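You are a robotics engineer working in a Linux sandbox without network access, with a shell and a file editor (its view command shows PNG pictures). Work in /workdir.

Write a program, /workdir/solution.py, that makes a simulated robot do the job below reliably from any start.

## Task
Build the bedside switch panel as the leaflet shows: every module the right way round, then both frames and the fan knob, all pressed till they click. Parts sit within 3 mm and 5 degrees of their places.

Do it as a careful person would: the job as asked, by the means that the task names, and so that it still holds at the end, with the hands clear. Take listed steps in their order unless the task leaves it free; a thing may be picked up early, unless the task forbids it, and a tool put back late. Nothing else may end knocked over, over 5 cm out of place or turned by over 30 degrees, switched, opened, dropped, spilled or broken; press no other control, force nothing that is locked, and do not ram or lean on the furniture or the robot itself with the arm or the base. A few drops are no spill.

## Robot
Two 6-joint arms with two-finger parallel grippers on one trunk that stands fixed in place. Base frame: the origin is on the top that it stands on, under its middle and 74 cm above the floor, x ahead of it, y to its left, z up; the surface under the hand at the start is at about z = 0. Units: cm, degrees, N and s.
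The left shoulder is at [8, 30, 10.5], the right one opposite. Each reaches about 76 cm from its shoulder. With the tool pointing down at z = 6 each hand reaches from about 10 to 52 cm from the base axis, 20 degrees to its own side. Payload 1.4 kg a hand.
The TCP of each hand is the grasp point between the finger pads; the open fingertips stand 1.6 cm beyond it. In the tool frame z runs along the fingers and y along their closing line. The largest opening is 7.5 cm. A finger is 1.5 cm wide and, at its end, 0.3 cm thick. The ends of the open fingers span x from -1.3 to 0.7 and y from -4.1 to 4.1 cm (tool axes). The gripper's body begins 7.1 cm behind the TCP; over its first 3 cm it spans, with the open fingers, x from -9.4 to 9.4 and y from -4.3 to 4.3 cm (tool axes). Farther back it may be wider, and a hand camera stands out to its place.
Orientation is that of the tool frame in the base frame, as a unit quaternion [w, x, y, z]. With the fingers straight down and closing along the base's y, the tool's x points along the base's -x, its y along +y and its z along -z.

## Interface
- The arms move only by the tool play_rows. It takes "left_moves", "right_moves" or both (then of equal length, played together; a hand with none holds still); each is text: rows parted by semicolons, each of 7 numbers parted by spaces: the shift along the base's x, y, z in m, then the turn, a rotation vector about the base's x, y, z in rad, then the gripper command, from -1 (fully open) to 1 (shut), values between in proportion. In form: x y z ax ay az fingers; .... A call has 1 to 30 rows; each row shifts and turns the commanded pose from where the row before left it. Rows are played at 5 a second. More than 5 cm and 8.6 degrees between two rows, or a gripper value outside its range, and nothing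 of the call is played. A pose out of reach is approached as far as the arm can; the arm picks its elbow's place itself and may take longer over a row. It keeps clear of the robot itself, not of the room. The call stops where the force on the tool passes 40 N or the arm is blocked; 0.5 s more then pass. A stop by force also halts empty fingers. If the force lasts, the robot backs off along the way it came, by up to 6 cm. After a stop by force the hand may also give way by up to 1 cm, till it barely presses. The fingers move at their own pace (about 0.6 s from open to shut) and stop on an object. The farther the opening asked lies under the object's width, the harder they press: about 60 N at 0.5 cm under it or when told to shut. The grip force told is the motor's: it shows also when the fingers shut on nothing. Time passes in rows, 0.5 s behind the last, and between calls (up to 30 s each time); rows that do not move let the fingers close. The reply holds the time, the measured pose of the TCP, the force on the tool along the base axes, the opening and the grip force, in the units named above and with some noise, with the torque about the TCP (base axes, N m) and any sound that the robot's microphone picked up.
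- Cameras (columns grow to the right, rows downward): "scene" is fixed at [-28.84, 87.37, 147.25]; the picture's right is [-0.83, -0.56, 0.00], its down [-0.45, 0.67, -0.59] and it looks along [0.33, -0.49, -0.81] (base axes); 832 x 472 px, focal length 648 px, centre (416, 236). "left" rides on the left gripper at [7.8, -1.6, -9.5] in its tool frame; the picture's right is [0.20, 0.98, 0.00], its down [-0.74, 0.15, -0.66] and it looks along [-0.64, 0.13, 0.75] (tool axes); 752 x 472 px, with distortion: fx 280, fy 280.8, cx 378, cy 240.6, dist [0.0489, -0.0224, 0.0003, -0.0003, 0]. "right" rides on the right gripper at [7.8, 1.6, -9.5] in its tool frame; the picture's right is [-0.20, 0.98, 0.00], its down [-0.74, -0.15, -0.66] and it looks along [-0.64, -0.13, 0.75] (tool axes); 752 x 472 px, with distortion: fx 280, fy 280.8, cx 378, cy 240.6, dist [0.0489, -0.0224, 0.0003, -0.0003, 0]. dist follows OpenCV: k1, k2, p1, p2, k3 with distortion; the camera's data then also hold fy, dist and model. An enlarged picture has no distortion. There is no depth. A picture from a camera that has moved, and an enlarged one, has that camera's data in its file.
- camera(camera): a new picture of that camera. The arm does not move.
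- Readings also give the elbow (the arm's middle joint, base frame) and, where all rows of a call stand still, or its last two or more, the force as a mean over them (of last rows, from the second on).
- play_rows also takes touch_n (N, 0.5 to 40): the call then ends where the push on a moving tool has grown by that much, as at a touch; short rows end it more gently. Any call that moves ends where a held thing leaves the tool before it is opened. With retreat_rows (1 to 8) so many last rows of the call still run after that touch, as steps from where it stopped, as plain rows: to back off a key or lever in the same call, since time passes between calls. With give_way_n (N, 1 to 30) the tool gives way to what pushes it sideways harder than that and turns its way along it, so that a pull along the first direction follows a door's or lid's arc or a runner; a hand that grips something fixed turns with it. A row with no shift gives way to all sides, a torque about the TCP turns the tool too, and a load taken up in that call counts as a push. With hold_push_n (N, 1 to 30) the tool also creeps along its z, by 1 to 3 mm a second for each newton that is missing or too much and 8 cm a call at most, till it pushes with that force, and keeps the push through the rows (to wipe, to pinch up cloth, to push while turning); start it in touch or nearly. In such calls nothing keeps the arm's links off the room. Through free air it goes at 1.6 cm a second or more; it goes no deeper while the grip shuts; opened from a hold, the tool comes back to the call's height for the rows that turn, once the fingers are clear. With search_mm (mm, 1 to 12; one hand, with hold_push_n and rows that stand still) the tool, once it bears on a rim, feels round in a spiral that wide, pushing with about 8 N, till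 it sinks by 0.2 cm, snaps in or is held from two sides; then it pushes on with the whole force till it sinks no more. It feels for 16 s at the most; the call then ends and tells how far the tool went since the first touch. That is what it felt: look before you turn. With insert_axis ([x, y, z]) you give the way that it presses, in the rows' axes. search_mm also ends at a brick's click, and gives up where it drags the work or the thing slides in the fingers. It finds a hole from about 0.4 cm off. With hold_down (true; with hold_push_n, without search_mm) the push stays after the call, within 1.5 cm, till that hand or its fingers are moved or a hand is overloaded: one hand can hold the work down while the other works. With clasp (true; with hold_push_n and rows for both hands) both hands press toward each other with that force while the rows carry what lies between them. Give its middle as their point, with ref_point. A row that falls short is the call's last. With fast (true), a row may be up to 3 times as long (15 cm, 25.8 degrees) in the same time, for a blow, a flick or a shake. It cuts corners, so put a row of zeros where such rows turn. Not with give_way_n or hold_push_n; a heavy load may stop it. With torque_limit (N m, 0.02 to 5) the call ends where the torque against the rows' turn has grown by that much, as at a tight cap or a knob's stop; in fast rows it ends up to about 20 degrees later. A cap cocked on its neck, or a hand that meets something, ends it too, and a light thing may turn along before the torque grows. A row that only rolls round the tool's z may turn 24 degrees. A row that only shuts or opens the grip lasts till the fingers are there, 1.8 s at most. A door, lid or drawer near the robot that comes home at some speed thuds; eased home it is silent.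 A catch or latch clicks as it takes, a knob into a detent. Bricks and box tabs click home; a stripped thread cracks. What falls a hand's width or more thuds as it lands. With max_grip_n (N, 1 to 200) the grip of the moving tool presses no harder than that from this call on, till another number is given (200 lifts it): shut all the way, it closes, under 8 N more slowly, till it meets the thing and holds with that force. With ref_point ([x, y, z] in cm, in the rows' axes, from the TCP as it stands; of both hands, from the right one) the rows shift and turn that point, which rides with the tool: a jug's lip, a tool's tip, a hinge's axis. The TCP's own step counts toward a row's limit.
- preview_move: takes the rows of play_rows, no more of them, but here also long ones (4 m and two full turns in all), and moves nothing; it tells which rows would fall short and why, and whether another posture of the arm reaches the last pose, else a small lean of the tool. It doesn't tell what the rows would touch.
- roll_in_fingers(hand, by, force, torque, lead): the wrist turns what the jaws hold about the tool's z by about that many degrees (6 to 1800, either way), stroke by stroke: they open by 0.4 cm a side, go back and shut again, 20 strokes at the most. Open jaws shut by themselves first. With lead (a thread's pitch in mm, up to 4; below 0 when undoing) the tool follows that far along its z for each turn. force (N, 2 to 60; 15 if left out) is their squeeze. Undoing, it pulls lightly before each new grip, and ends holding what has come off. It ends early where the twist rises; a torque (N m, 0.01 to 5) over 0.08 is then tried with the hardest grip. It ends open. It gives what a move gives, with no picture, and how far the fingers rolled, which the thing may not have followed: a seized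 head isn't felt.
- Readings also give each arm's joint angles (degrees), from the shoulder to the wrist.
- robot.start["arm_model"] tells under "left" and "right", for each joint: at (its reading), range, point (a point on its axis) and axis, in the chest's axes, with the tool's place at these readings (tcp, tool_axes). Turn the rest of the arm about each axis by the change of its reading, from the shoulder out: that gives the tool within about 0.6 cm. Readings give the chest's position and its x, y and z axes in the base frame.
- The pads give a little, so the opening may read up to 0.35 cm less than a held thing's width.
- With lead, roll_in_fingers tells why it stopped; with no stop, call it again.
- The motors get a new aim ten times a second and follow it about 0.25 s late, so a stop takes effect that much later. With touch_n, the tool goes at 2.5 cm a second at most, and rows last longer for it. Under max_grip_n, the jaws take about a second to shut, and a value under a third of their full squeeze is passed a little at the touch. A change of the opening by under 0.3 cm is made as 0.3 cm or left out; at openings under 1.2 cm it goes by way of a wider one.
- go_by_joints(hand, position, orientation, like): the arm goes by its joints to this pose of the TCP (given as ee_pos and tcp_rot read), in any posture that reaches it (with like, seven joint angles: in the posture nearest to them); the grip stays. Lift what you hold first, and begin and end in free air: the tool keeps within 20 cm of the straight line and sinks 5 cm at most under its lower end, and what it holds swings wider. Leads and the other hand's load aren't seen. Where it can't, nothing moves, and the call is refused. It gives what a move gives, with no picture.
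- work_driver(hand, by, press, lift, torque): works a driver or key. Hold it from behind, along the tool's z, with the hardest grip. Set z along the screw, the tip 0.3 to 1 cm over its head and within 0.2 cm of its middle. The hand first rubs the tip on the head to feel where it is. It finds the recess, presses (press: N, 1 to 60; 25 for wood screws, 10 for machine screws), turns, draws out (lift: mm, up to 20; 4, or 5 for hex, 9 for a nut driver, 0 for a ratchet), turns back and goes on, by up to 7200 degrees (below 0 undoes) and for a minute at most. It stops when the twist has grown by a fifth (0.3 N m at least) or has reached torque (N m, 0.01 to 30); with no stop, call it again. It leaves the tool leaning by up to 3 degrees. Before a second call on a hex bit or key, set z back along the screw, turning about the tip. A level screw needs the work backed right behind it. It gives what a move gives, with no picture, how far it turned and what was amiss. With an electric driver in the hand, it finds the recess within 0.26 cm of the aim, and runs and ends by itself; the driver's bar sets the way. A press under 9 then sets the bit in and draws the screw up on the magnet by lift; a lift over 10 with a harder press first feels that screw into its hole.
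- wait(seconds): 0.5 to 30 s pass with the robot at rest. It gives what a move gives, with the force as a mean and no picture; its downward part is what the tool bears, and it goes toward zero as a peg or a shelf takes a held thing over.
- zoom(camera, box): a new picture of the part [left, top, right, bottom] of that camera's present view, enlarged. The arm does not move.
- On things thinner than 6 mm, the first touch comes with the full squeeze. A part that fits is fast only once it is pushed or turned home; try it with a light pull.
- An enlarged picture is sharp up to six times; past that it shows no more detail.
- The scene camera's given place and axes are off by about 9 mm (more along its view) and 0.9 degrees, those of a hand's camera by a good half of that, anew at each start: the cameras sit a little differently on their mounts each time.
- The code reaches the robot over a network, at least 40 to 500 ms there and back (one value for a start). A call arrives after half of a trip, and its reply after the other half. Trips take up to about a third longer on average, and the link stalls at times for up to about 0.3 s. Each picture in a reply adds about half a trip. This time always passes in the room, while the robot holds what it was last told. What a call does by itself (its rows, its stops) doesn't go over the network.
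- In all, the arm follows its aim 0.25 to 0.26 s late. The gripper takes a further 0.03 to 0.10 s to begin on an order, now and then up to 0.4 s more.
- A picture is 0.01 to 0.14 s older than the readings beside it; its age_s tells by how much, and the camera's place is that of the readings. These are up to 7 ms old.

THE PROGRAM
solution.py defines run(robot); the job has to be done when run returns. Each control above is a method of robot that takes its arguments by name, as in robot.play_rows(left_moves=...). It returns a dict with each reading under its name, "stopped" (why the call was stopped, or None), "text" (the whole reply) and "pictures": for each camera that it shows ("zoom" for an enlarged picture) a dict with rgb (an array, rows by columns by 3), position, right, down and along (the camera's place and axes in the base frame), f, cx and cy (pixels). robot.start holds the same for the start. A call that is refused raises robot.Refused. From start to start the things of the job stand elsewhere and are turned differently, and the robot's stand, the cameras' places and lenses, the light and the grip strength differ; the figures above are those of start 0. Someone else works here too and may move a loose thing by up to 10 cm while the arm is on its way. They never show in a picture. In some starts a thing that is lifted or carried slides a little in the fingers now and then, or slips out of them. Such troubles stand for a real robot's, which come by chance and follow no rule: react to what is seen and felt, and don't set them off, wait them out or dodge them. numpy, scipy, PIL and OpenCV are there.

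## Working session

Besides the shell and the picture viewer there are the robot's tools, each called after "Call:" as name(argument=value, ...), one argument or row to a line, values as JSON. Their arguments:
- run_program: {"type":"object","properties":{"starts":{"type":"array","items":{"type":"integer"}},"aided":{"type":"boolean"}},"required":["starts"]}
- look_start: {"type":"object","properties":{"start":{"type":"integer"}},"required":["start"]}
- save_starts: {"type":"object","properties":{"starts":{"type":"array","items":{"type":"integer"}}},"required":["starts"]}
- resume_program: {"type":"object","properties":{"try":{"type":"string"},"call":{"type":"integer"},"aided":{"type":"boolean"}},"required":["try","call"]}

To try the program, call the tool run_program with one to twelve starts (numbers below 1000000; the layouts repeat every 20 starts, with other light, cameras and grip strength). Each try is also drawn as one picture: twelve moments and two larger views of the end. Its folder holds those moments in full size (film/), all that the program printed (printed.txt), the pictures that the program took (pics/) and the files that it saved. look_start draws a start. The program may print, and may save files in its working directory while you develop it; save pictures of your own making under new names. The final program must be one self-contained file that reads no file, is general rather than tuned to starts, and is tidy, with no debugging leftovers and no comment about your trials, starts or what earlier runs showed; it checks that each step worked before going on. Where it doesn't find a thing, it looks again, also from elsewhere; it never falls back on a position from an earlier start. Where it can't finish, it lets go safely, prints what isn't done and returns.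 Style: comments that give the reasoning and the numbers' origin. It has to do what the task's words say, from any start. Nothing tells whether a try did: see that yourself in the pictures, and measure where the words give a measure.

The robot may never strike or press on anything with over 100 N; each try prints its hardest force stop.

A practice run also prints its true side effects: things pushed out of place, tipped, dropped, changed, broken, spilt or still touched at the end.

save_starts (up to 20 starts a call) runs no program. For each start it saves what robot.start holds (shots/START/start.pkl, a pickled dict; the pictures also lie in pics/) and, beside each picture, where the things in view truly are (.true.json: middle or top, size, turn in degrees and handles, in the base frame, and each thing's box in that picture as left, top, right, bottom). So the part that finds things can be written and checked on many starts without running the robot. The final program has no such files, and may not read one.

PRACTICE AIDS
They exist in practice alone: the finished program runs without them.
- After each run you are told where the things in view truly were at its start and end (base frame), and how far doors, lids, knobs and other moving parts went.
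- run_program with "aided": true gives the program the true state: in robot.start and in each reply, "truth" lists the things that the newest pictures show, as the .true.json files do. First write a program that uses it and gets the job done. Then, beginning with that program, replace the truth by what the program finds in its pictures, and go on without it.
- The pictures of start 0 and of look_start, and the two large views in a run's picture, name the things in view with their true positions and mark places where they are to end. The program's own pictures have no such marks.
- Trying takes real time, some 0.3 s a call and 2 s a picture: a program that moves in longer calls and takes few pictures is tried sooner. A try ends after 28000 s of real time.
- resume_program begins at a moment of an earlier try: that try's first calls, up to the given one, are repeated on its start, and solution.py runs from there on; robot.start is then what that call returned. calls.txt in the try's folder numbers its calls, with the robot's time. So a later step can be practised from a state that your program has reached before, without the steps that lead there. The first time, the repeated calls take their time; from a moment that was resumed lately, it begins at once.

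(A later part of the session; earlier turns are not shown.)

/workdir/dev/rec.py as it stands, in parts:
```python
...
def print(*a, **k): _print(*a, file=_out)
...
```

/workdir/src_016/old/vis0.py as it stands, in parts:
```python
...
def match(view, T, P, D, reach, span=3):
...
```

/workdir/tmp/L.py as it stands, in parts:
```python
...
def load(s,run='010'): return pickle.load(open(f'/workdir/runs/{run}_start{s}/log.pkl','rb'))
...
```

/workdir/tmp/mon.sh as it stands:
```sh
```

```bash
cd /workdir; cat > tmp/pr.py <<'EOF'
# per insertion: height over seat (truth) and force
import pickle,sys,re,numpy as np
NAME={'regulator':'fan reg','knob':'fan knob','frame':'cover'};SEAT={'regulator':4.2,'frame':4.5,'knob':6.2}
for run in sys.argv[1:]:
    D=pickle.load(open(f'/workdir/runs/{run}/log.pkl','rb'));L={e['n']:e for e in D['log']}
    st=[re.match(r'STEP #(\d+) t(\d+) (\w+) \((\w+)\) (\w+) (IN|via) (\S+) (\S+)',l) for l in open(f'/workdir/runs/{run}/dev.txt') if l.startswith('STEP #')]
    for m,nx in zip(st,[int(m[1]) for m in st[1:]]+[max(L)]):
        if m[6]!='IN' or (m[3]=='frame' and len(sys.argv)>2): continue
        h=m[5];out=[];done=D['states'][int(m[1])]['done']
        for n in range(int(m[1])+1,nx+1):
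            e=L[n];r=e['reply']
            if e['name']!='play_rows' or h+'_moves' not in e['kw']: continue
            T=[t for t in r.get('truth',[]) if NAME.get(m[3],m[3]) in t['name'] and np.linalg.norm(np.subtract(t['centre'],r[h+'_ee_pos']))<4]
            P=[t for t in r.get('truth',[]) if 'panel' in t['name']]
            if not T or not P or np.abs(np.subtract(P[0]['centre'],T[0]['centre'])[:2]).max()>8.5: continue
            T.sort(key=lambda t:np.linalg.norm(np.subtract(t['centre'],r[h+'_ee_pos'])[:2]))
            z=T[0]['centre'][2]-SEAT.get(m[3],3.7)
            if z<1.6: out.append('%s%.0f/%.0f%s'%('S' if 'search_mm' in e['kw'] else '',z*10,r[h+'_wrist_force'][2],{'snap':'!','pop':'P'}.get(r.get('heard',''),r.get('heard',''))))
        if out: print(run[9:],'#'+m[1],done,h[0],m[8],' '.join(out[:22]))
EOF
python3 tmp/pr.py 016_start{1,2,3,4,5,6,7,9,12,13,15,17} | sort -s -n -k3,3 | cut -c1-150
```

```text
1 #38 0 r 5 12/-1 1/3 1/8 1/10 1/15 0/21! 0/4
2 #38 0 r 15 11/0 1/4 1/7 1/8 1/14 0/19! 0/0
3 #38 0 r 0 11/-0 1/3 1/9 1/13 0/16! 0/4
4 #38 0 r 5 6/-1 1/5 1/10 1/13 0/16! 0/3
5 #38 0 r -15 13/0 1/2 1/7 1/11 1/17 0/21! 0/4
6 #38 0 r 5 15/-0 4/0 1/7 1/11 0/11! 0/2
7 #38 0 r 5 11/-0 1/4 1/9 1/11 0/17! 0/5
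9 #38 0 r 15 9/1 2/2 2/5 2/11 2/15 1/18 1/22 1/25 1/28 2/3 1/2 1/-1 1/2 1/7 1/12 1/17 1/21 1/24 1/28 1/1 2/-10
12 #38 0 r -10 2/1 1/8 1/11 0/16! 0/2
13 #38 0 r 0 11/0 1/4 1/8 1/13 0/16! 0/4
15 #75 0 r -20 S2/-1 2/4 1/7 1/14 1/18 1/22 1/29 1/31 1/36 1/8 1/3 1/5 1/10 1/12 1/20 1/22 1/25 1/32 1/36 1/4 6/-13
15 #183 0 r 0 S1/9 13/1 2/1 1/8 1/11 1/14 0/18! 0/3
17 #49 0 r 5 16/-0 4/1 1/6 1/12 1/14 0/19! 0/5
1 #59 1 l 5 S7/0 7/1 6/7 6/11 -1/14! -1/2
2 #58 1 l 15 S7/-1 7/5 7/8 5/10 -1/14! -1/3
3 #77 1 l -10 14/3 10/5 9/6 9/12 9/15 8/18 8/22 7/24 6/31 5/1 S6/8P 16/-2
3 #193 1 r 10 S6/-1 6/8 6/8 5/11 0/14! 0/5
4 #56 1 l 10 S7/-1 7/2 6/8 5/12 -1/13! 0/3
5 #57 1 l 10 14/4 7/7 6/6 6/13 6/16 6/0 S6/7 7/5 7/7 6/11 6/16 6/18 6/24 5/25 2/27 2/4 2/0 2/2 2/2 2/7 2/12 2/16
6 #56 1 l 5 15/3 7/7 6/8 5/12 -1/14! 0/6
7 #66 1 r 10 S7/-2 7/3 6/6 5/11 -1/14! -1/6
12 #58 1 l 15 S7/-1 7/5 6/6 5/12 -1/15! -1/3
13 #59 1 l 15 S7/-1 7/4 6/8 5/11 -1/13! -1/1
15 #228 1 r 0 14/0 7/5 6/6 5/12 -1/11! -1/0
17 #68 1 l 5 14/3 7/7 6/8 5/13 0/13! 0/5
1 #93 2 r 10 14/2 7/7 6/7 5/10 0/15! 0/2
2 #79 2 l -5 S7/0 7/4 7/8 5/11 0/15! 0/5
3 #229 2 r 0 S9/-0 9/5 6/9 5/11 -1/14! -1/3
4 #89 2 r 10 7/4 5/10 -1/14! 0/1
6 #77 2 l 5 15/2 7/3 7/4 6/10 0/12! 0/3
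7 #97 2 r 10 16/-1 8/2 7/5 6/10 -1/11! -1/3
12 #121 2 l 10 S6/-1 6/3 6/8 5/11 0/14! 0/2
13 #91 2 r 0 15/2 8/5 7/4 6/10 0/12! 0/1
15 #258 2 r 5 15/3 7/4 6/7 5/11 -1/15! -1/3
17 #87 2 r 10 S7/-0 7/4 6/7 5/10 -1/16! -1/5
1 #214 3 r 0 15/3 7/6 6/7 6/11 -1/14! 0/2
2 #147 3 r 10 16/1 8/6 7/7 6/11 -1/13! 0/3
3 #265 3 l -35 15/2 8/5 6/8 5/11 4/16 4/21 4/25 4/28 4/34 4/4 4/4 4/3 4/5 4/9 4/15 4/18 4/23 4/27 4/32 4/1 5/-9 13/-12
4 #108 3 l 15 S7/-0 7/2 6/7 5/12 -1/13! 0/2
6 #95 3 l 10 15/1 9/2 7/4 6/10 3/8 -1/17! 0/2
7 #127 3 r 5 14/4 6/7 6/8 5/12 2/16 2/20 2/25 2/29 2/34 2/6 2/3 2/4 2/4 2/11 2/15 2/18 2/22 2/26 2/29 2/35 2/7 4/1
12 #297 3 r -5 15/2 8/3 7/7 5/11 -1/13! -1/2
13 #126 3 r -15 11/8 10/15 10/2 S3/0 3/2P 3/8! 3/2
15 #277 3 r -35 14/3 7/6 6/7 5/11 0/16! 0/6
17 #121 3 r 0 S7/1 7/4 6/8 5/11 1/15 1/19 0/24! 0/4
1 #248 4 r 0 15/2 7/6 7/7 6/11 0/9! 0/2
2 #167 4 r 10 15/1 7/5 7/4 5/10 -1/13! 0/2
4 #158 4 r 0 S6/0 6/4 6/9 5/12 0/12! 0/5
6 #128 4 r 0 S7/-0 7/4 6/8 5/12 1/13! 0/3
12 #315 4 r -35 15/3 13/5 7/6 5/13 0/16! 0/4
13 #160 4 r 0 15/3 7/8 6/8 5/10 0/11! 0/1
15 #308 4 r -35 14/4 8/7 8/8 6/11 1/14! 1/4
17 #159 4 r 0 15/3 7/4 7/7 6/10 0/14! 0/4
1 #304 5 r 0 15/0 7/4 7/6 6/11 -1/12! 0/5
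2 #212 5 l 5 15/2 7/5 7/7 6/10 0/14! 0/4
4 #178 5 l 5 14/1 7/4 7/6 6/10 -1/14! 0/3
6 #148 5 l 0 15/1 7/5 6/8 6/12 5/10 -1/18! -1/1
12 #371 5 r 5 S6/0 6/4 6/8 5/13 -1/14! 0/6
13 #177 5 l 5 S7/0 7/7 6/8 5/10 -1/15! 0/4
15 #340 5 r 0 16/0 7/6 7/6 6/10 0/9! 0/1
17 #253 5 l 10 15/0 8/5 7/5 6/11 0/12! 0/3
1 #324 6 r 0 8/2 7/4 6/10 5/13 -1/18! 0/3
2 #231 6 r 10 15/2 7/4 7/6 5/12 0/11! 0/3
4 #210 6 r 0 7/6 6/8 6/13 -1/16! -1/4
6 #170 6 r 5 S6/-0 6/4 6/7 5/10 -1/11! 0/4
12 #445 6 l 10 15/-1 8/4 7/6 6/9 0/11! 0/1
13 #219 6 r 5 14/4 6/7 6/7 5/12 0/15! 0/4
15 #381 6 r 0 15/2 7/5 7/7 6/11 -1/10! 0/1
17 #285 6 r 5 S6/0 6/3 6/8 5/10 0/14! 0/3
1 #357 7 l 0 14/3 7/7 6/8 5/11 -1/14! -1/4
2 #264 7 l -10 7/6 6/6 5/11 0/13! 0/3
4 #230 7 l 0 14/2 7/4 7/7 6/9 1/15 1/20! 1/1
6 #207 7 l -5 15/2 8/3 7/6 6/8 0/11! 0/2
12 #487 7 l 5 15/2 7/5 7/7 6/11 0/13! 0/2
13 #248 7 l 5 14/4 7/5 6/7 5/11 -1/13! -1/6
15 #400 7 l 5 15/3 7/3 7/7 6/11 0/13! 0/2
17 #317 7 l 0 15/3 7/6 6/8 5/12 3/12 2/19 2/23 2/26 1/29 1/6 1/0 1/1 1/3 1/11 1/13 1/15 1/20 1/25! 1/5
1 #390 8 r 0 15/1 7/4 7/6 5/12 0/14! 0/4
2 #296 8 r 5 14/3 7/4 7/8 6/10 0/12! 0/0
4 #277 8 r 0 S7/-0 7/3 6/8 5/11 -1/16! -1/4
6 #253 8 r 0 S7/0 7/4 6/8 5/13 1/12! 0/2
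12 #516 8 r 5 14/2 7/5 6/6 6/11 -1/14! -1/5
13 #279 8 l 0 S6/-0 6/5 6/6 5/13 -1/15! 0/3
17 #373 8 r 0 14/3 7/6 6/9 5/12 1/15 1/21! 1/2
1 #410 9 l 5 13/-0 1/-1 1/5 1/10 0/15! 0/2
2 #315 9 l 10 12/0 1/3 1/10 1/9 1/14 0/17! 0/0
4 #299 9 l 10 10/-2 1/2 1/6 1/12 1/16 0/18! 0/4
6 #273 9 l 5 13/1 1/4 1/8 1/10 0/13! 0/7
12 #536 9 l 15 10/-0 1/1 1/6 1/11 1/16 0/18! 0/1
13 #299 9 l 0 11/0 1/6 1/10 1/13 0/15! 0/4
17 #405 9 r 0 13/-1 1/1 1/9 1/11 0/16! 0/2
```

```bash
cd /workdir; ps aux | grep -E "mon.sh|python" | head; wc -l src/*.py; cat mk.sh
```

```text
agent     4508  0.0  0.1   5392  4240 ?        S    Dec26   0:00 bash tmp/mon.sh
agent     5874  0.0  0.0   4324  2672 ?        S    00:19   0:00 grep -E mon.sh|python
  149 src/p1_geometry.py
  140 src/p2_models.py
  208 src/p3_vision.py
  197 src/p4_calib.py
  218 src/p5_parts.py
  307 src/p6_motion.py
  152 src/p7_plan.py
  368 src/p8_job.py
 1739 total
#!/bin/bash
# dev build: mk.sh [extra dev files]
cd /workdir; cat src/p[1-8]*.py dev/rec.py dev/hooks.py "$@" > solution.py && python3 -c "import solution"
```

```bash
cd /workdir; cat src/p8*.py
```

```text
# ---------------------------------------------------------------- the job

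# Where the left tool goes to look round (x, y, yaw, lean), about as high as its wrist lets it look down.
# Between them these views show every spot of its half of the table at least twice, and the panel thrice.
LOOKOUTS = [(30, 32, -60, 5), (34, 23, -45, 5), (34, 11, -45, 10), (30, 8, -105, 10), (26, 8, -90, 5),
            (18, 14, -15, 5), (22, 11, 15, 5), (28, 32, 45, 5), (28, 38, 60, 5)]
WAITING = (24, 35, 0, 5)

# Every part's seat on the panel, in the leaflet's order; a cap ends on the rim, a frame on the panel.
SEATS = [(kind, shift(u * PITCH, v * ROW, RIM + CAP_HEIGHT + 0.03)) for kind, u, v, _ in SLOTS]
SEATS += [("frame", shift(0, v * ROW, FRAME_HEIGHT + 0.04)) for v in (1, -1)] + [("knob", shift(0, ROW, 3.1))]
ENTRY = {"frame": 1.4, "knob": 1.1}  # how high over its seat a part begins to go in; a module, by its body
CLOSE_REACHES = (0.6, 0.4, 0.25, 0.15, 0.1)


def lookout(hand, x, y, yaw, lean):
    return tool_pose((x, y * SIDE[hand], 17), yaw * SIDE[hand], lean)


def around(shape, T, margin):
    """Points that frame a shape with a margin, for an enlarged picture."""
    return (apply(T, shape.corners)[:, None] + margin * np.r_[np.eye(3)[:2], -np.eye(3)[:2]]).reshape(-1, 3)


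class Job:
    def __init__(self, robot):
        self.link = Link(robot)
        self.arms = {hand: Arm(self.link, hand) for hand in SIDE}
        self.working = None  # the arm that is not waiting at its side
        self.panel, self.boards, self.parts, self.refuted = None, {}, [], []
        self.fitted, self.open_seats = [], list(SEATS)

    # ------------------------------------------------------------ knowing where things are

    @property
    def bases(self):
        return [self.panel, *self.boards.values()]

    def others(self, part=None):
        """All things that stand on the table, but for one."""
        held = [arm.part for arm in self.arms.values()]
        return [thing for thing in self.bases + self.parts if thing is not part and thing not in held]

    def missing(self):
        names = [kind for kind, _ in self.open_seats]
        for part in self.parts:
            names.remove(part.kind)
        return names

    def first_survey(self):
        """Looks round with both hands, and calibrates them on what they see. Tells whether that worked."""
        views = []
        for hand, arm in self.arms.items():
            for place in LOOKOUTS:
                arm.play(arm.rows([inverse(hand, lookout(hand, *place))]))
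                views.append(arm.look())
            arm.play(arm.rows([inverse(hand, lookout(hand, *WAITING))]))
        landmarks = calibrate({hand: arm.calibration for hand, arm in self.arms.items()}, views)
        if landmarks:
            self.panel, *boards = landmarks
            self.boards = dict(zip(SIDE, boards))
            self.add_parts(views, SIDE, False)
        return bool(landmarks)

    def survey(self, hands, fallen=False):
        """Looks round anew on the sides of these hands, as something is not where it was."""
        views = []
        for arm in sorted((self.arms[hand] for hand in hands), key=lambda arm: arm is not self.working):
            self.use(arm)
            if not arm.part:
                arm.set_opening(FULL_OPENING)
            ground = Ground(self.others())
            for place in LOOKOUTS:
                arm.travel(lookout(arm.hand, *place), ground)
                views.append(arm.calibration.prepare(arm.look()))
        area = self.panel.T[:2, 3] - 15, self.panel.T[:2, 3] + 15
        yaws = heading(self.panel.T[:3, X]) + np.arange(-60, 61, 3.0)
        poses = search(PANEL, shift(z=PANEL_TOP), views, area, yaws, 0.25, 8) + [self.panel.T]
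        found = best_fit(self.panel.shape, poses, near(views, self.panel.middle), [], (0.8, 0.5, 0.3, 0.2), (0.6, 0.1, 0.3, 2))
        if found.score > 0.35:
            self.panel.T = level(found.T, PANEL_TOP)
        self.boards.update({hand: find_board(views, hand, self.panel) for hand in hands})
        self.add_parts(views, hands, fallen)

    def add_parts(self, views, hands, fallen):
        """Puts what the views show of the hands' sides in the place of what was known of them."""
        held = [arm.part for arm in self.arms.values()]
        self.parts = [part for part in self.parts if part in held or all(part.middle[Y] * SIDE[hand] < -3 for hand in hands)]
        for all_ways in (False, True)[:1 + fallen]:
            self.parts += find_parts(views, hands, self.missing(), self.others(), self.bases, all_ways, self.refuted)

    def survey_near(self, point, fallen=False):
        """A thing is moved by 10 cm at the most, so from further out it stays on its side."""
        self.survey([hand for hand in SIDE if point[Y] * SIDE[hand] > -10], fallen)

    def find_again(self, part, view):
        """Fits a loose part in a close view. Tells whether it is still there."""
        others = self.others(part)
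        found = Fit(part.T)
        for x, y in ((0, 0), (0.6, 0), (-0.6, 0), (0, 0.6), (0, -0.6)):
            if found.score < 0.7:
                tried = refit(part.shape, shift(x, y) @ part.T, [view], others, self.bases, CLOSE_REACHES, 0.4, 3)
                found = max(found, tried, key=lambda option: option.score * (option.count > 20))
        there = Thing(part.shape, found.T)
        self.note("again", view, part.kind, found, part.T)
        if found.score < 0.5 or colour_misfits(there, [part.kind], [view], others)[0] > 7:
            self.refuted.append(part)
            return False
        part.T = found.T
        read_mark(part, [view], others)
        return True

    def find_in_hand(self, arm, view):
        """Measures how the part sits in the fingers. Their pads leave it free to slide and tip in their plane."""
        def tried(x, z, lean, slide, tip):
            hold = shift(x, 0, TIP + z) @ spin(Y, lean) @ shift(z=-TIP) @ arm.hold
            axes = np.kron(np.eye(2), hold[:3, :3])
            slack = axes.T @ np.diag(np.square([slide, 0.1, slide, 0.4, tip, 0.4])) @ axes
            return fit(arm.part.shape, arm.T @ hold, [view], [], CLOSE_REACHES, slack)

        found = tried(0, 0, 0, 0.25, 0.6)
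        # A dark foot before a dark slot may pass for a tipped one, so a slip has to fit clearly better.
        if found.score < 0.8:
            slips = [tried(x, z, lean, 0.5, 6) for x, z in ((0, 0), (0.5, 0), (-0.5, 0), (0, 0.5)) for lean in (0, -12, 12)]
            slipped = max(slips, key=lambda option: option.score)
            if slipped.score > found.score + 0.08:
                found = slipped
        self.note("hand", view, arm.part.kind, found, arm.T @ arm.hold)
        if found.score > 0.45:
            arm.hold = inv(arm.T) @ found.T
        arm.part.T = arm.T @ arm.hold

    def find_panel_again(self, arm, view):
        """The panel's pose as this view has it, or None if it is not where it was."""
        def tried(step):
            T = self.panel.T @ shift(step * PITCH)
            return fit(self.panel.shape, T, [view], [arm.part], CLOSE_REACHES, slack_of(T, 0.4, 0.2, 0.5, 1))

        # Moved by just a pitch it would still fit in part, so these places are tried too.
        found, *shifted = map(tried, (0, -1, 1))
        self.note("panel", view, "panel", found, self.panel.T, [round(other.score, 2) for other in shifted])
        if found.score < 0.55 or found.count < 30 or found.score < max(other.score for other in shifted) - 0.03:
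            return None
        self.panel.T = level(found.T, PANEL_TOP)
        return found.T

    def note(self, *args):
        pass

    # ------------------------------------------------------------ handling a part

    def use(self, arm):
        """Only one arm works at a time; the other one waits at its side."""
        if self.working not in (None, arm):
            self.working.travel(lookout(self.working.hand, *WAITING), Ground(self.others()))
        self.working = arm

    def let_go(self, arm):
        if arm.part:
            arm.part.T = arm.T @ arm.hold
        arm.part = None
        arm.set_opening(max(arm.opening, arm.width) + PLAY)
        arm.rise(HOVER, pause=3)

    def lost(self, arm):
        """Tells whether the part has left the fingers, and then looks for it."""
        if arm.holds:
            return False
        self.parts.remove(arm.part)
        self.let_go(arm)
        self.survey(SIDE, fallen=True)
        return True

    def take(self, part, step):
        """Takes a part up. Tells whether the hand holds it; if not, what is known has been renewed."""
        arm, planned = step.arm, part.T
        self.use(arm)
        arm.set_opening(step.width + PLAY)
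        if not arm.travel(shift(z=HOVER) @ part.T @ step.grasp, Ground(self.others())):
            return False
        if not self.find_again(part, arm.look_at(around(part.shape, part.T, 2.0))):
            self.survey_near(part.middle, fallen=True)
            return False
        distance, angle = apart(planned, part.T)
        if distance > 1.0 or angle > 8:  # moved, or the other way round: that needs a new plan
            return False
        goal = part.T @ step.grasp
        arm.play(arm.line(shift(z=HOVER - 1) @ goal))
        if arm.lower(goal) < 0.4:
            # The closing pads centre the part and square it; the rest of the tool's error stays in the hold.
            arm.part, arm.width = part, step.width
            arm.hold = inv(step.grasp @ nudge(gap(goal, arm.T) * [1, 0, 1, 0, 1, 0]))
            arm.set_opening(0)
            arm.play(arm.still(2))
            if arm.holds:
                arm.rise(HOVER)
                return not self.lost(arm)
        arm.width = step.width
        arm.bar(goal)
        self.let_go(arm)
        self.survey_near(part.middle, fallen=True)
        return False

    def put_down(self, arm, place):
        """Puts the part down on a free place. Tells whether the hand is empty now."""
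        part, goal = arm.part, place @ inv(arm.hold)
        arrived = arm.travel(shift(z=HOVER) @ goal, Ground(self.others()))
        if self.lost(arm):
            return True
        if not arrived:
            return False
        self.find_in_hand(arm, arm.look_at(around(part.shape, arm.T @ arm.hold, 2.0)))
        goal = place @ inv(arm.hold)
        # Aimed 0.5 cm too deep, so that it surely stands; something is in the way if it stops as much too high.
        if arm.lower(shift(z=-0.5) @ goal) < 1.1:
            self.let_go(arm)
            part.T = shift(z=place[Z, 3] - part.T[Z, 3]) @ part.T
            return True
        arm.bar(goal)
        arm.rise(HOVER - 1)
        self.survey_near(place[:3, 3])
        return self.lost(arm)

    def put_aside(self, arm):
        """Empties the hand, on any free place that it reaches."""
        for _ in range(3):
            arm.part.T = arm.T @ arm.hold
            grasps = Grasps([(inv(arm.hold), arm.width, 0, False)])
            step = plan_aside([arm], Ground(self.others()), arm.part, grasps, True, self.panel.middle)
            if step is None or self.put_down(arm, step.place):
                break
        if arm.part:
            arm.lower(shift(z=-20) @ arm.T)
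            self.let_go(arm)

    def put_in(self, arm, seat):
        """Presses the part into its seat on the panel. Tells whether it clicked; the hand ends empty."""
        part = arm.part
        for _ in range(5):
            arrived = arm.travel(shift(z=HOVER) @ self.panel.T @ seat @ inv(arm.hold), Ground(self.others()))
            if self.lost(arm):
                return False
            view = arm.look_at(np.r_[around(part.shape, arm.T @ arm.hold, 1.0), around(part.shape, self.panel.T @ seat, 4.0)])
            self.find_in_hand(arm, view)
            read_mark(part, [view], [])
            if not arrived or apart(part.T, self.panel.T @ seat)[1] > 30:
                break
            panel = self.find_panel_again(arm, view)
            if panel is None:
                self.survey([arm.hand])
                continue
            if leeway(arm.calibration.joints(panel @ seat @ inv(arm.hold))) < 0:
                break
            if self.guide_in(arm, panel @ seat, panel[:3, X] * self.free_side(seat)):
                self.let_go(arm)
                part.T = self.panel.T @ seat
                return self.link.latched()  # if it came loose again, it stands in its seat to be taken anew
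            arm.rise((panel @ seat)[Z, 3] + HOVER - (arm.T @ arm.hold)[Z, 3])
        if not self.lost(arm):
            self.put_aside(arm)
        return False

    def free_side(self, seat):
        """Which way along the row a module has no neighbour yet, if it has one on the other side."""
        sides = [np.sign(seat[X, 3] - other[X, 3]) for _, other in self.fitted
                 if np.array_equal(seat[1:, 3], other[1:, 3]) and abs(seat[X, 3] - other[X, 3]) < 1.6 * PITCH]
        return np.sum(sides)

    def guide_in(self, arm, place, aside):
        """Lowers the part to its place and presses it. Tells whether its latch took."""
        entry = ENTRY.get(arm.part.kind, MODULE_HEIGHT - CAP_HEIGHT)
        goal = place @ inv(arm.hold)
        # The joints trail their aims by a millimetre or two. Coming down in stages, each stage makes good
        # what the last one fell short by.
        self.link.sounds = ""
        for over in (1.0, 0.6, 0.4, 0.3):
            arm.play(arm.line(shift(z=entry + over) @ goal))
            self.note("off", gap(place, arm.T @ arm.hold))
            if over < 1 and np.hypot(*gap(place, arm.T @ arm.hold)[:2]) < 0.07:
                break
        regripped = False
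        for _ in range(4):
            height = arm.press(place @ inv(arm.hold), entry, aside)
            self.note("off", gap(place, arm.T @ arm.hold))
            if self.link.latched() or not arm.holds:
                break
            if height > 0.45:
                if not arm.feel_for_hole():
                    break
            elif regripped:
                break
            else:  # down, yet no click: the fingertips may bear on the panel
                arm.regrip(0.2)
                regripped = True
        return self.link.latched()

    # ------------------------------------------------------------ the leaflet's steps

    def next_step(self, kind, seat):
        """The part of this kind that is easiest to bring to the seat, and the first step for it."""
        arms = list(self.arms.values())
        turns = (0,) if KINDS[kind].marks else KINDS[kind].turns
        goals = self.panel.T @ seat @ spin(Z, np.array(turns, float))
        parts = [part for part in self.parts if part.kind == kind]
        for all_ways, tight in ((False, False), (True, False), (True, True)):
            steps = [(part, plan(arms, Ground(self.others(part)), part, goals, all_ways, tight)) for part in parts]
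            steps = [(part, step) for part, step in steps if step]
            if steps:
                return min(steps, key=lambda option: option[1].cost)
            # Where no finger gets round a part just because of its neighbours, the nearest makes way.
            pairs = [(np.linalg.norm(part.middle - other.middle) - other.shape.radius, part, other)
                     for part in parts if all_ways and plan(arms, Ground(self.bases), part, goals, all_ways, tight)
                     for other in self.parts if other is not part]
            for distance, part, other in sorted(pairs, key=lambda pair: pair[0]):
                ground = Ground(self.others(other))
                step = plan_aside(arms, ground, other, grasps_of(other.shape, True), False, part.middle)
                if step and distance < 6:
                    return other, step
        return None, None

    def install(self, kind, seat):
        """Brings a part of this kind to its seat. Tells whether it clicked in."""
        searches = 0
        for _ in range(14):
            part, step = self.next_step(kind, seat)
            self.note("step", kind, part, step)
            if step is None:
                searches += 1
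                if searches > 2:
                    break
                self.survey(SIDE, fallen=True)
            elif self.take(part, step):
                if not step.last:
                    if not self.put_down(step.arm, step.place):
                        self.put_aside(step.arm)
                elif self.put_in(step.arm, inv(self.panel.T) @ step.place):
                    self.parts.remove(part)
                    self.fitted.append((part.shape, seat))
                    self.panel.shape = panel_shape(self.fitted)
                    return True
        return False

    def build(self):
        if not any(self.first_survey() for _ in range(3)):
            return
        while self.open_seats and self.install(*self.open_seats[0]):
            self.open_seats.pop(0)

    def clear_hands(self):
        if self.working:
            if self.working.part:
                self.put_aside(self.working)
            self.use(None)


def run(robot):
    job = Job(robot)
    try:
        job.build()
    except robot.Refused as refusal:
        print("A call was refused:", refusal)
    job.clear_hands()
    if job.open_seats:
        print("Not fitted:", ", ".join(kind for kind, _ in job.open_seats))
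    else:
        print("All modules, both frames and the knob clicked in.")
```

```bash
cd /workdir; cat src/p6*.py
```

```text
# ---------------------------------------------------------------- keeping clear of things

def hand_points(opening):
    """Points on the hand in the tool's axes: those near the fingertips, and the rest.

    The outline is measured in pictures that one hand took of the other.
    """
    def slices(depths, count):
        outer = np.interp(depths, FINGER_OUTLINE[:4, Z], FINGER_OUTLINE[:4, Y])
        rear = np.interp(depths, (-5.3, -4.3, -2.6, TIP), (-9.5, -6.5, -4.6, -0.6))
        points = [(x, y, z) for z, thick, back in zip(depths, outer, rear)
                  for x in np.linspace(back, 0.6, count) for y in (0, thick)]
        return np.concatenate(both_fingers(np.array(points), opening))

    across = np.linspace(-4.3, 4.3, 7)
    rail = [(x, y, -6.3) for x in np.linspace(-9.6, 0.7, 6) for y in across] + [(-9.6, y, -8.8) for y in across]
    motor = [(x, 0, z) for x in (-7.2, -1.6) for z in (-11, -13.5, -16)]
    camera = [(x, y, z) for x, z in ((8.9, -9.3), (10.2, -10.9), (8.2, -12.6)) for y in (-2.9, -1.6, -0.3)]
    return slices([TIP, 0.9, 0.2, -0.5, -1.2, -1.9], 3), np.r_[slices([-3.0, -4.3, -5.3], 5), rail, motor], np.array(camera)


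def room_from_robot(hand, q):
    """How far the hand stays out of the zones that the robot keeps it from, at joint angles as read.

    The zones are capsules (two ends and a radius) fitted to what preview_move refuses, with a cm to spare.
    """
    shoulder, elbow, pitch, roll, tool = (T.astype(np.float32) for T in links(hand, q))
    body = np.concatenate(both_fingers(np.array([(0, 0, TIP), (-4.6, 0.6, -2.6), (-9.6, 1.3, -6.3), (-4.5, 1.3, -6.3),
                                                 (0.7, 1.3, -6.3), (-9.6, -2.0, -7.5)]), 6.0))
    camera = hand_points(0)[2][1::3] * [1, SIDE[hand], 1]
    points = np.concatenate([apply(tool, np.r_[body, camera].astype(np.float32)),
                             np.stack([pitch, roll], -3)[..., :3, 3]], -2)
    slim = np.r_[np.zeros(len(body)), np.full(len(camera), 2.4), 0, 0]
    capsules = [(shoulder[..., None, :3, 3], elbow[..., None, :3, 3], 7.6), ((-3.6, 0, 0), (-3.6, 0, 60), 11.5)]
    capsules += [((6, y, 0), (6, y, 10.5), 8.0) for y in (30, -30)] + [((6, y - 7, 0), (6, y + 7, 0), 8.0) for y in (30, -30)]
    room = np.inf
    for a, b, radius in capsules:
        offset, axis = points - np.float32(a), np.float32(b) - np.float32(a)
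        along = np.clip((offset * axis).sum(-1) / (axis ** 2).sum(-1), 0, 1)[..., None]
        room = np.minimum(room, (np.linalg.norm(offset - along * axis, axis=-1) + slim).min(-1) - radius)
    return room


class Ground:
    """How high everything on the table stands, as maps that are grown by three margins."""

    CELL, CORNER, SIZE = 0.2, np.array([-15.0, -66.0]), (450, 660)
    # Beside and above things: for the fingertips, which go by a close look; for the rest of the hand;
    # and for the wrist and forearm, which are taken as points on their axes.
    MARGINS = ((0.2, 0.1), (0.6, 0.5), (4.6, 4.6))

    def __init__(self, things):
        x, y = np.indices(self.SIZE) * self.CELL + self.CORNER[:, None, None]
        heights = np.zeros(self.SIZE, np.float32)
        # The robot's own mast and arm bases, as the scene camera shows them.
        heights[(abs(x - 6) < 4) & (abs(abs(y) - 30) < 10.5)] = 1
        heights[np.hypot(x - 6, abs(y) - 30) < 6] = 13
        heights[np.hypot(x + 3.6, y) < 7] = 60
        boards = [thing.middle for thing in things if thing.shape is BOARD]
        # The leaflet stands behind the boards and leans away at 54 degrees; a wall runs along their right.
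        foot = min((middle[X] for middle in boards), default=24.0) + 14.5
        heights = np.maximum(heights, 1.4 * (x - foot), dtype=np.float32)
        heights[y < min((middle[Y] for middle in boards), default=-15.0) - 36] = 60
        for thing in things:
            for corners in apply(thing.T, thing.shape.corners).reshape(-1, 8, 3):
                cover = np.zeros(self.SIZE, np.uint8)
                cv2.fillConvexPoly(cover, cv2.convexHull(np.stack(self.cells(corners)[::-1], 1)), 1)
                heights[cover > 0] = np.maximum(heights[cover > 0], corners[:, Z].max())
        self.heights = heights
        self.maps = [cv2.dilate(heights, cv2.getStructuringElement(cv2.MORPH_ELLIPSE, (2 * round(beside / self.CELL) + 1,) * 2))
                     + above for beside, above in self.MARGINS]

    def cells(self, points):
        return tuple(np.clip((points[..., k] - self.CORNER[k]) / self.CELL + 0.5, 0, self.SIZE[k] - 1).astype(np.int32)
                     for k in (X, Y))

    def room(self, points, margin):
        """How far the lowest of the points stays over the map, for each set of points."""
        return (points[..., Z] - self.maps[margin][self.cells(points)]).min(-1)

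    def room_for_hand(self, hand, T, opening):
        tips, body, camera = hand_points(opening)
        body = np.r_[body, camera * [1, SIDE[hand], 1]]
        _, elbow, pitch, roll, _ = (link[..., :3, 3] for link in links(hand, inverse(hand, T)))
        arm = np.stack([elbow, (elbow + pitch) / 2, pitch, (pitch + roll) / 2, roll], -2)
        T = T.astype(np.float32)
        tips, body = apply(T, tips.astype(np.float32)), apply(T, body.astype(np.float32))
        across = (body[..., Y] * SIDE[hand]).min(-1) + 25  # beyond that the other arm waits
        return np.min([self.room(tips, 0), self.room(body, 1), self.room(arm, 2), across], axis=0)


# ---------------------------------------------------------------- moving an arm

class Link:
    """The robot, its latest readings, and the sounds heard so far."""

    def __init__(self, robot):
        self.robot, self.reading, self.sounds = robot, robot.start, ""

    def play(self, hand, rows, **options):
        """Plays rows in as many calls as they take. Tells why it was stopped, if it was."""
        for first in range(0, len(rows), 30):
            text = "; ".join(" ".join(f"{value:.5f}" for value in row) for row in rows[first:first + 30])
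            self.reading = self.robot.play_rows(**{hand + "_moves": text}, **options)
            self.sounds += str(self.reading.get("heard") or "")
            if self.reading["stopped"]:
                break
        return self.reading["stopped"]

    def latched(self):
        """Whether a latch took since the sounds were last cleared, and has not let go again."""
        return max(self.sounds.rfind("snap"), self.sounds.rfind("click")) > self.sounds.rfind("pop")


class Arm:
    """One arm, moved in true poses of its tool."""

    TOUCH = 10  # N; the joints' friction alone changes the force read by up to about 8

    def __init__(self, link, hand):
        self.link, self.hand = link, hand
        self.grip, self.barred = -1.0, []
        self.part, self.hold, self.width = None, None, None  # what it holds, its pose from the tool, its width
        told = View(link.reading["pictures"][hand], hand, FULL_OPENING).told
        self.calibration = Calibration(hand, self.read, inv(self.read) @ told)

    def reading(self, name):
        return self.link.reading[f"{self.hand}_{name}"]

    @property
    def read(self):
        w, *xyz = self.reading("tcp_rot")
        return pose(Rotation.from_quat([*xyz, w]).as_matrix(), self.reading("ee_pos"))

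    @property
    def T(self):
        return self.calibration.true(self.read)

    @property
    def opening(self):
        return self.reading("grip_width")

    @property
    def holds(self):
        """Whether the fingers are as far apart as the part is wide; the pads give up to 0.35 cm."""
        return self.part is not None and -0.45 < self.opening - self.width < 0.3

    def set_opening(self, opening):
        """From the next rows on; 0 shuts the fingers with their whole force."""
        self.grip = 1 - 2 * min(opening, FULL_OPENING) / FULL_OPENING

    def rows(self, stops, step=4.5, aim=None):
        """Rows that lead by the joints through the stops (joint angles).

        Unless the present aim is given they count from the reading, so what the arm trails by stays as it is.
        """
        stops = np.array([inverse(self.hand, self.read) if aim is None else aim, *stops])
        fine = np.concatenate([np.linspace(a, b, int(4 * abs(b - a).max()) + 2) for a, b in zip(stops, stops[1:])])
        distance, angle = apart(forward(self.hand, fine[:-1]), forward(self.hand, fine[1:]))
        progress = np.r_[0, np.cumsum(np.maximum(distance / step, angle / 8.0))]  # under 8.6 degrees a row
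        marks = np.linspace(0, progress[-1], int(progress[-1]) + 2)
        poses = forward(self.hand, np.stack([np.interp(marks, progress, joint) for joint in fine.T], -1))
        turns = Rotation.from_matrix(poses[1:, :3, :3] @ np.swapaxes(poses[:-1, :3, :3], 1, 2)).as_rotvec()
        return [[*(way / 100), *turn, self.grip] for way, turn in zip(np.diff(poses[:, :3, 3], axis=0), turns)]

    def still(self, count):
        return [[0.0] * 6 + [self.grip]] * count

    def play(self, rows, **options):
        return self.link.play(self.hand, rows, **options)

    def line(self, *goals, step=2.5):
        """Rows for straight lines through true poses."""
        stops = []
        for A, B in zip((self.T, *goals), goals):
            way = gap(A, B)
            stops += [A @ nudge(way * part) for part in np.linspace(0, 1, int(np.linalg.norm(way[:3])) + 2)[1:]]
        return self.rows(np.clip(self.calibration.joints(np.array(stops)), LOWEST, HIGHEST), step)

    def route(self, goal, ground):
        """Stops that lead to a true pose, the shoulder or the elbow lifting the hand over things on its way."""
        ends = self.calibration.joints(np.array([self.T, goal]))
        opening = max(self.opening, FULL_OPENING * (1 - self.grip) / 2)
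        lifts = [(0, 0), (3, 0), (6, 0), (0, 8), (10, 0), (16, 0), (0, 18), (14, 14)]
        best = np.inf, None
        for pair in sorted(itertools.product(lifts, repeat=2), key=np.sum):
            lifted = np.clip(ends - np.pad(pair, ((0, 0), (1, 3))), LOWEST, HIGHEST)
            q = np.r_[np.linspace(*lifted, 30), np.linspace(ends, lifted, 4)[1:3].reshape(-1, 6)]
            T = self.calibration.true(forward(self.hand, q))
            room = np.minimum(ground.room_for_hand(self.hand, T, opening), room_from_robot(self.hand, q) + 0.5)
            if self.part:
                room = np.minimum(room, ground.room(apply(T @ self.hold, self.part.shape.points), 1))
            lack = np.square(np.maximum(0.5 - room, 0)).sum()  # the arm cuts corners by about 0.5 cm
            best = min(best, (lack, [*lifted, ends[1]]), key=lambda option: option[0])
            if lack == 0:
                break
        return np.clip(best[1], LOWEST, HIGHEST)

    def travel(self, goal, ground):
        """Goes to a true pose. Tells whether it got there."""
        for _ in range(2):
            before = inverse(self.hand, self.read)
            stops = self.route(goal, ground)
            if self.play(self.rows(stops)):
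                # It goes back a little of the way that it came, so as not to start from against something.
                here = inverse(self.hand, self.read)
                back = (before if abs(here - before).max() < abs(stops[0] - before).max() + 1 else stops[0]) - here
                self.play(self.rows([here + back * min(1, 12 / (abs(back).max() + 1e-6))]))
                break
            distance, angle = apart(self.read, forward(self.hand, stops[-1]))
            if distance < 0.8 and angle < 4:
                return True
        self.bar(goal)
        return False

    def bar(self, T):
        """Notes a true pose that did not work out, so that the next plan tries another."""
        self.barred.append(self.calibration.rough_joints(T))

    def rise(self, height, pause=0):
        """Goes straight up, after some rows for the fingers. An aim that lay too deep takes a second go."""
        goal = shift(z=height) @ self.T
        self.play(self.still(pause) + self.line(goal))
        for _ in range(2):
            if goal[Z, 3] - self.T[Z, 3] > 0.6:
                self.play(self.line(goal))

    def lower(self, goal):
        """Feels its way down to a true pose, and rests there without pressing. Gives the height still left."""
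        for _ in range(4):
            before = self.T[Z, 3]
            stopped = self.play(self.line(goal, step=0.5), touch_n=self.TOUCH)
            left = self.T[Z, 3] - goal[Z, 3]
            if not stopped and left > 0.4:  # it bears on something, too lightly for a stop
                self.play([[0, 0, (left - 0.2) / 100, 0, 0, 0, self.grip]])
            # Friction may pass for a touch; what stops the tool twice at one height is real.
            if not stopped or left < 0.6 or before - self.T[Z, 3] < 0.2:
                break
        return left

    def downward(self):
        """Straight down, in the axes that the robot takes for true."""
        return self.read[:3, :3] @ self.T[:3, :3].T @ -UP

    def press(self, goal, entry, aside):
        """Brings a part down from just over its entry, and presses it ever harder till its latch takes.

        The joints are springs, so a force is set by how far each joint's aim lies off. Aimed like that the
        tool stays straight; simply aimed deeper it would tip, and lever the part out of its latch.
        """
        def height():
            return self.T[Z, 3] - goal[Z, 3]

        def push(offset, force):
            nonlocal aim
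            if aim is not None:
                q = self.calibration.joints(shift(*offset) @ goal)
                q += give(self.hand, q, force * self.downward())
                aim = None if self.play(self.rows([q], 0.6, aim)) else q  # a stop eases off by itself

        aim = inverse(self.hand, self.read)
        if height() > entry - 0.7:
            push((entry - 1.1) * UP, 0)
        if height() < entry - 0.45:  # it is not on the rim
            # Caps stand closer together than their bodies fit the slots, so a cap keeps to the free side.
            push(0.15 * aside - 0.2 * UP, 0)
            for force in range(8, 33, 4):
                before, was_latched = height(), self.link.latched()
                push(0.1 * aside + before * UP, force)
                # Modules snap in at 9 to 15 N. Short of its seat, more force would not help a part.
                stuck = force >= 16 and height() > 0.45 and before - height() < 0.15
                if stuck or self.link.latched() and (force >= 16 or not was_latched) or not self.holds:
                    break
        # A latch lets go if the part is lifted by 0.15 cm, so some of the push stays till the fingers open.
        push(height() * UP, 2.5 * self.link.latched())
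        return height()

    def regrip(self, higher):
        """Takes a part that stands in its seat anew, a little higher up."""
        place = self.T @ self.hold
        self.set_opening(self.width + 0.6)
        self.play(self.still(2) + self.line(shift(z=higher) @ self.T))
        self.set_opening(0)
        self.play(self.still(2))
        self.hold = inv(self.T) @ place

    def feel_for_hole(self):
        """Lets the robot search round the spot. Tells whether the part sank or caught."""
        return bool(self.play(self.still(5), hold_push_n=10, search_mm=4, insert_axis=self.downward().tolist()))

    def look(self):
        """The whole picture of the hand's camera, as it comes."""
        return View(self.link.robot.camera(camera=self.hand)["pictures"][self.hand], self.hand, self.opening)

    def look_at(self, points):
        """A calibrated picture, enlarged as far as keeps the points in it."""
        wide = View(self.link.robot.start["pictures"][self.hand], self.hand, self.opening)
        wide.T = self.T @ self.calibration.seat
        pixels, full = wide.project(points), np.array(wide.rgb.shape[1::-1])
        low, high = np.clip([pixels.min(0), pixels.max(0)], 0, full)
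        size = full * np.clip(((high - low) / full).max(), 0.3, 1.0)
        corner = np.clip((low + high - size) / 2, 0, full - size)
        frame = [int(value) for value in (*corner, *(corner + size))]
        picture = self.link.robot.zoom(camera=self.hand, box=frame)["pictures"]["zoom"]
        return self.calibration.prepare(View(picture, self.hand, self.opening))
```

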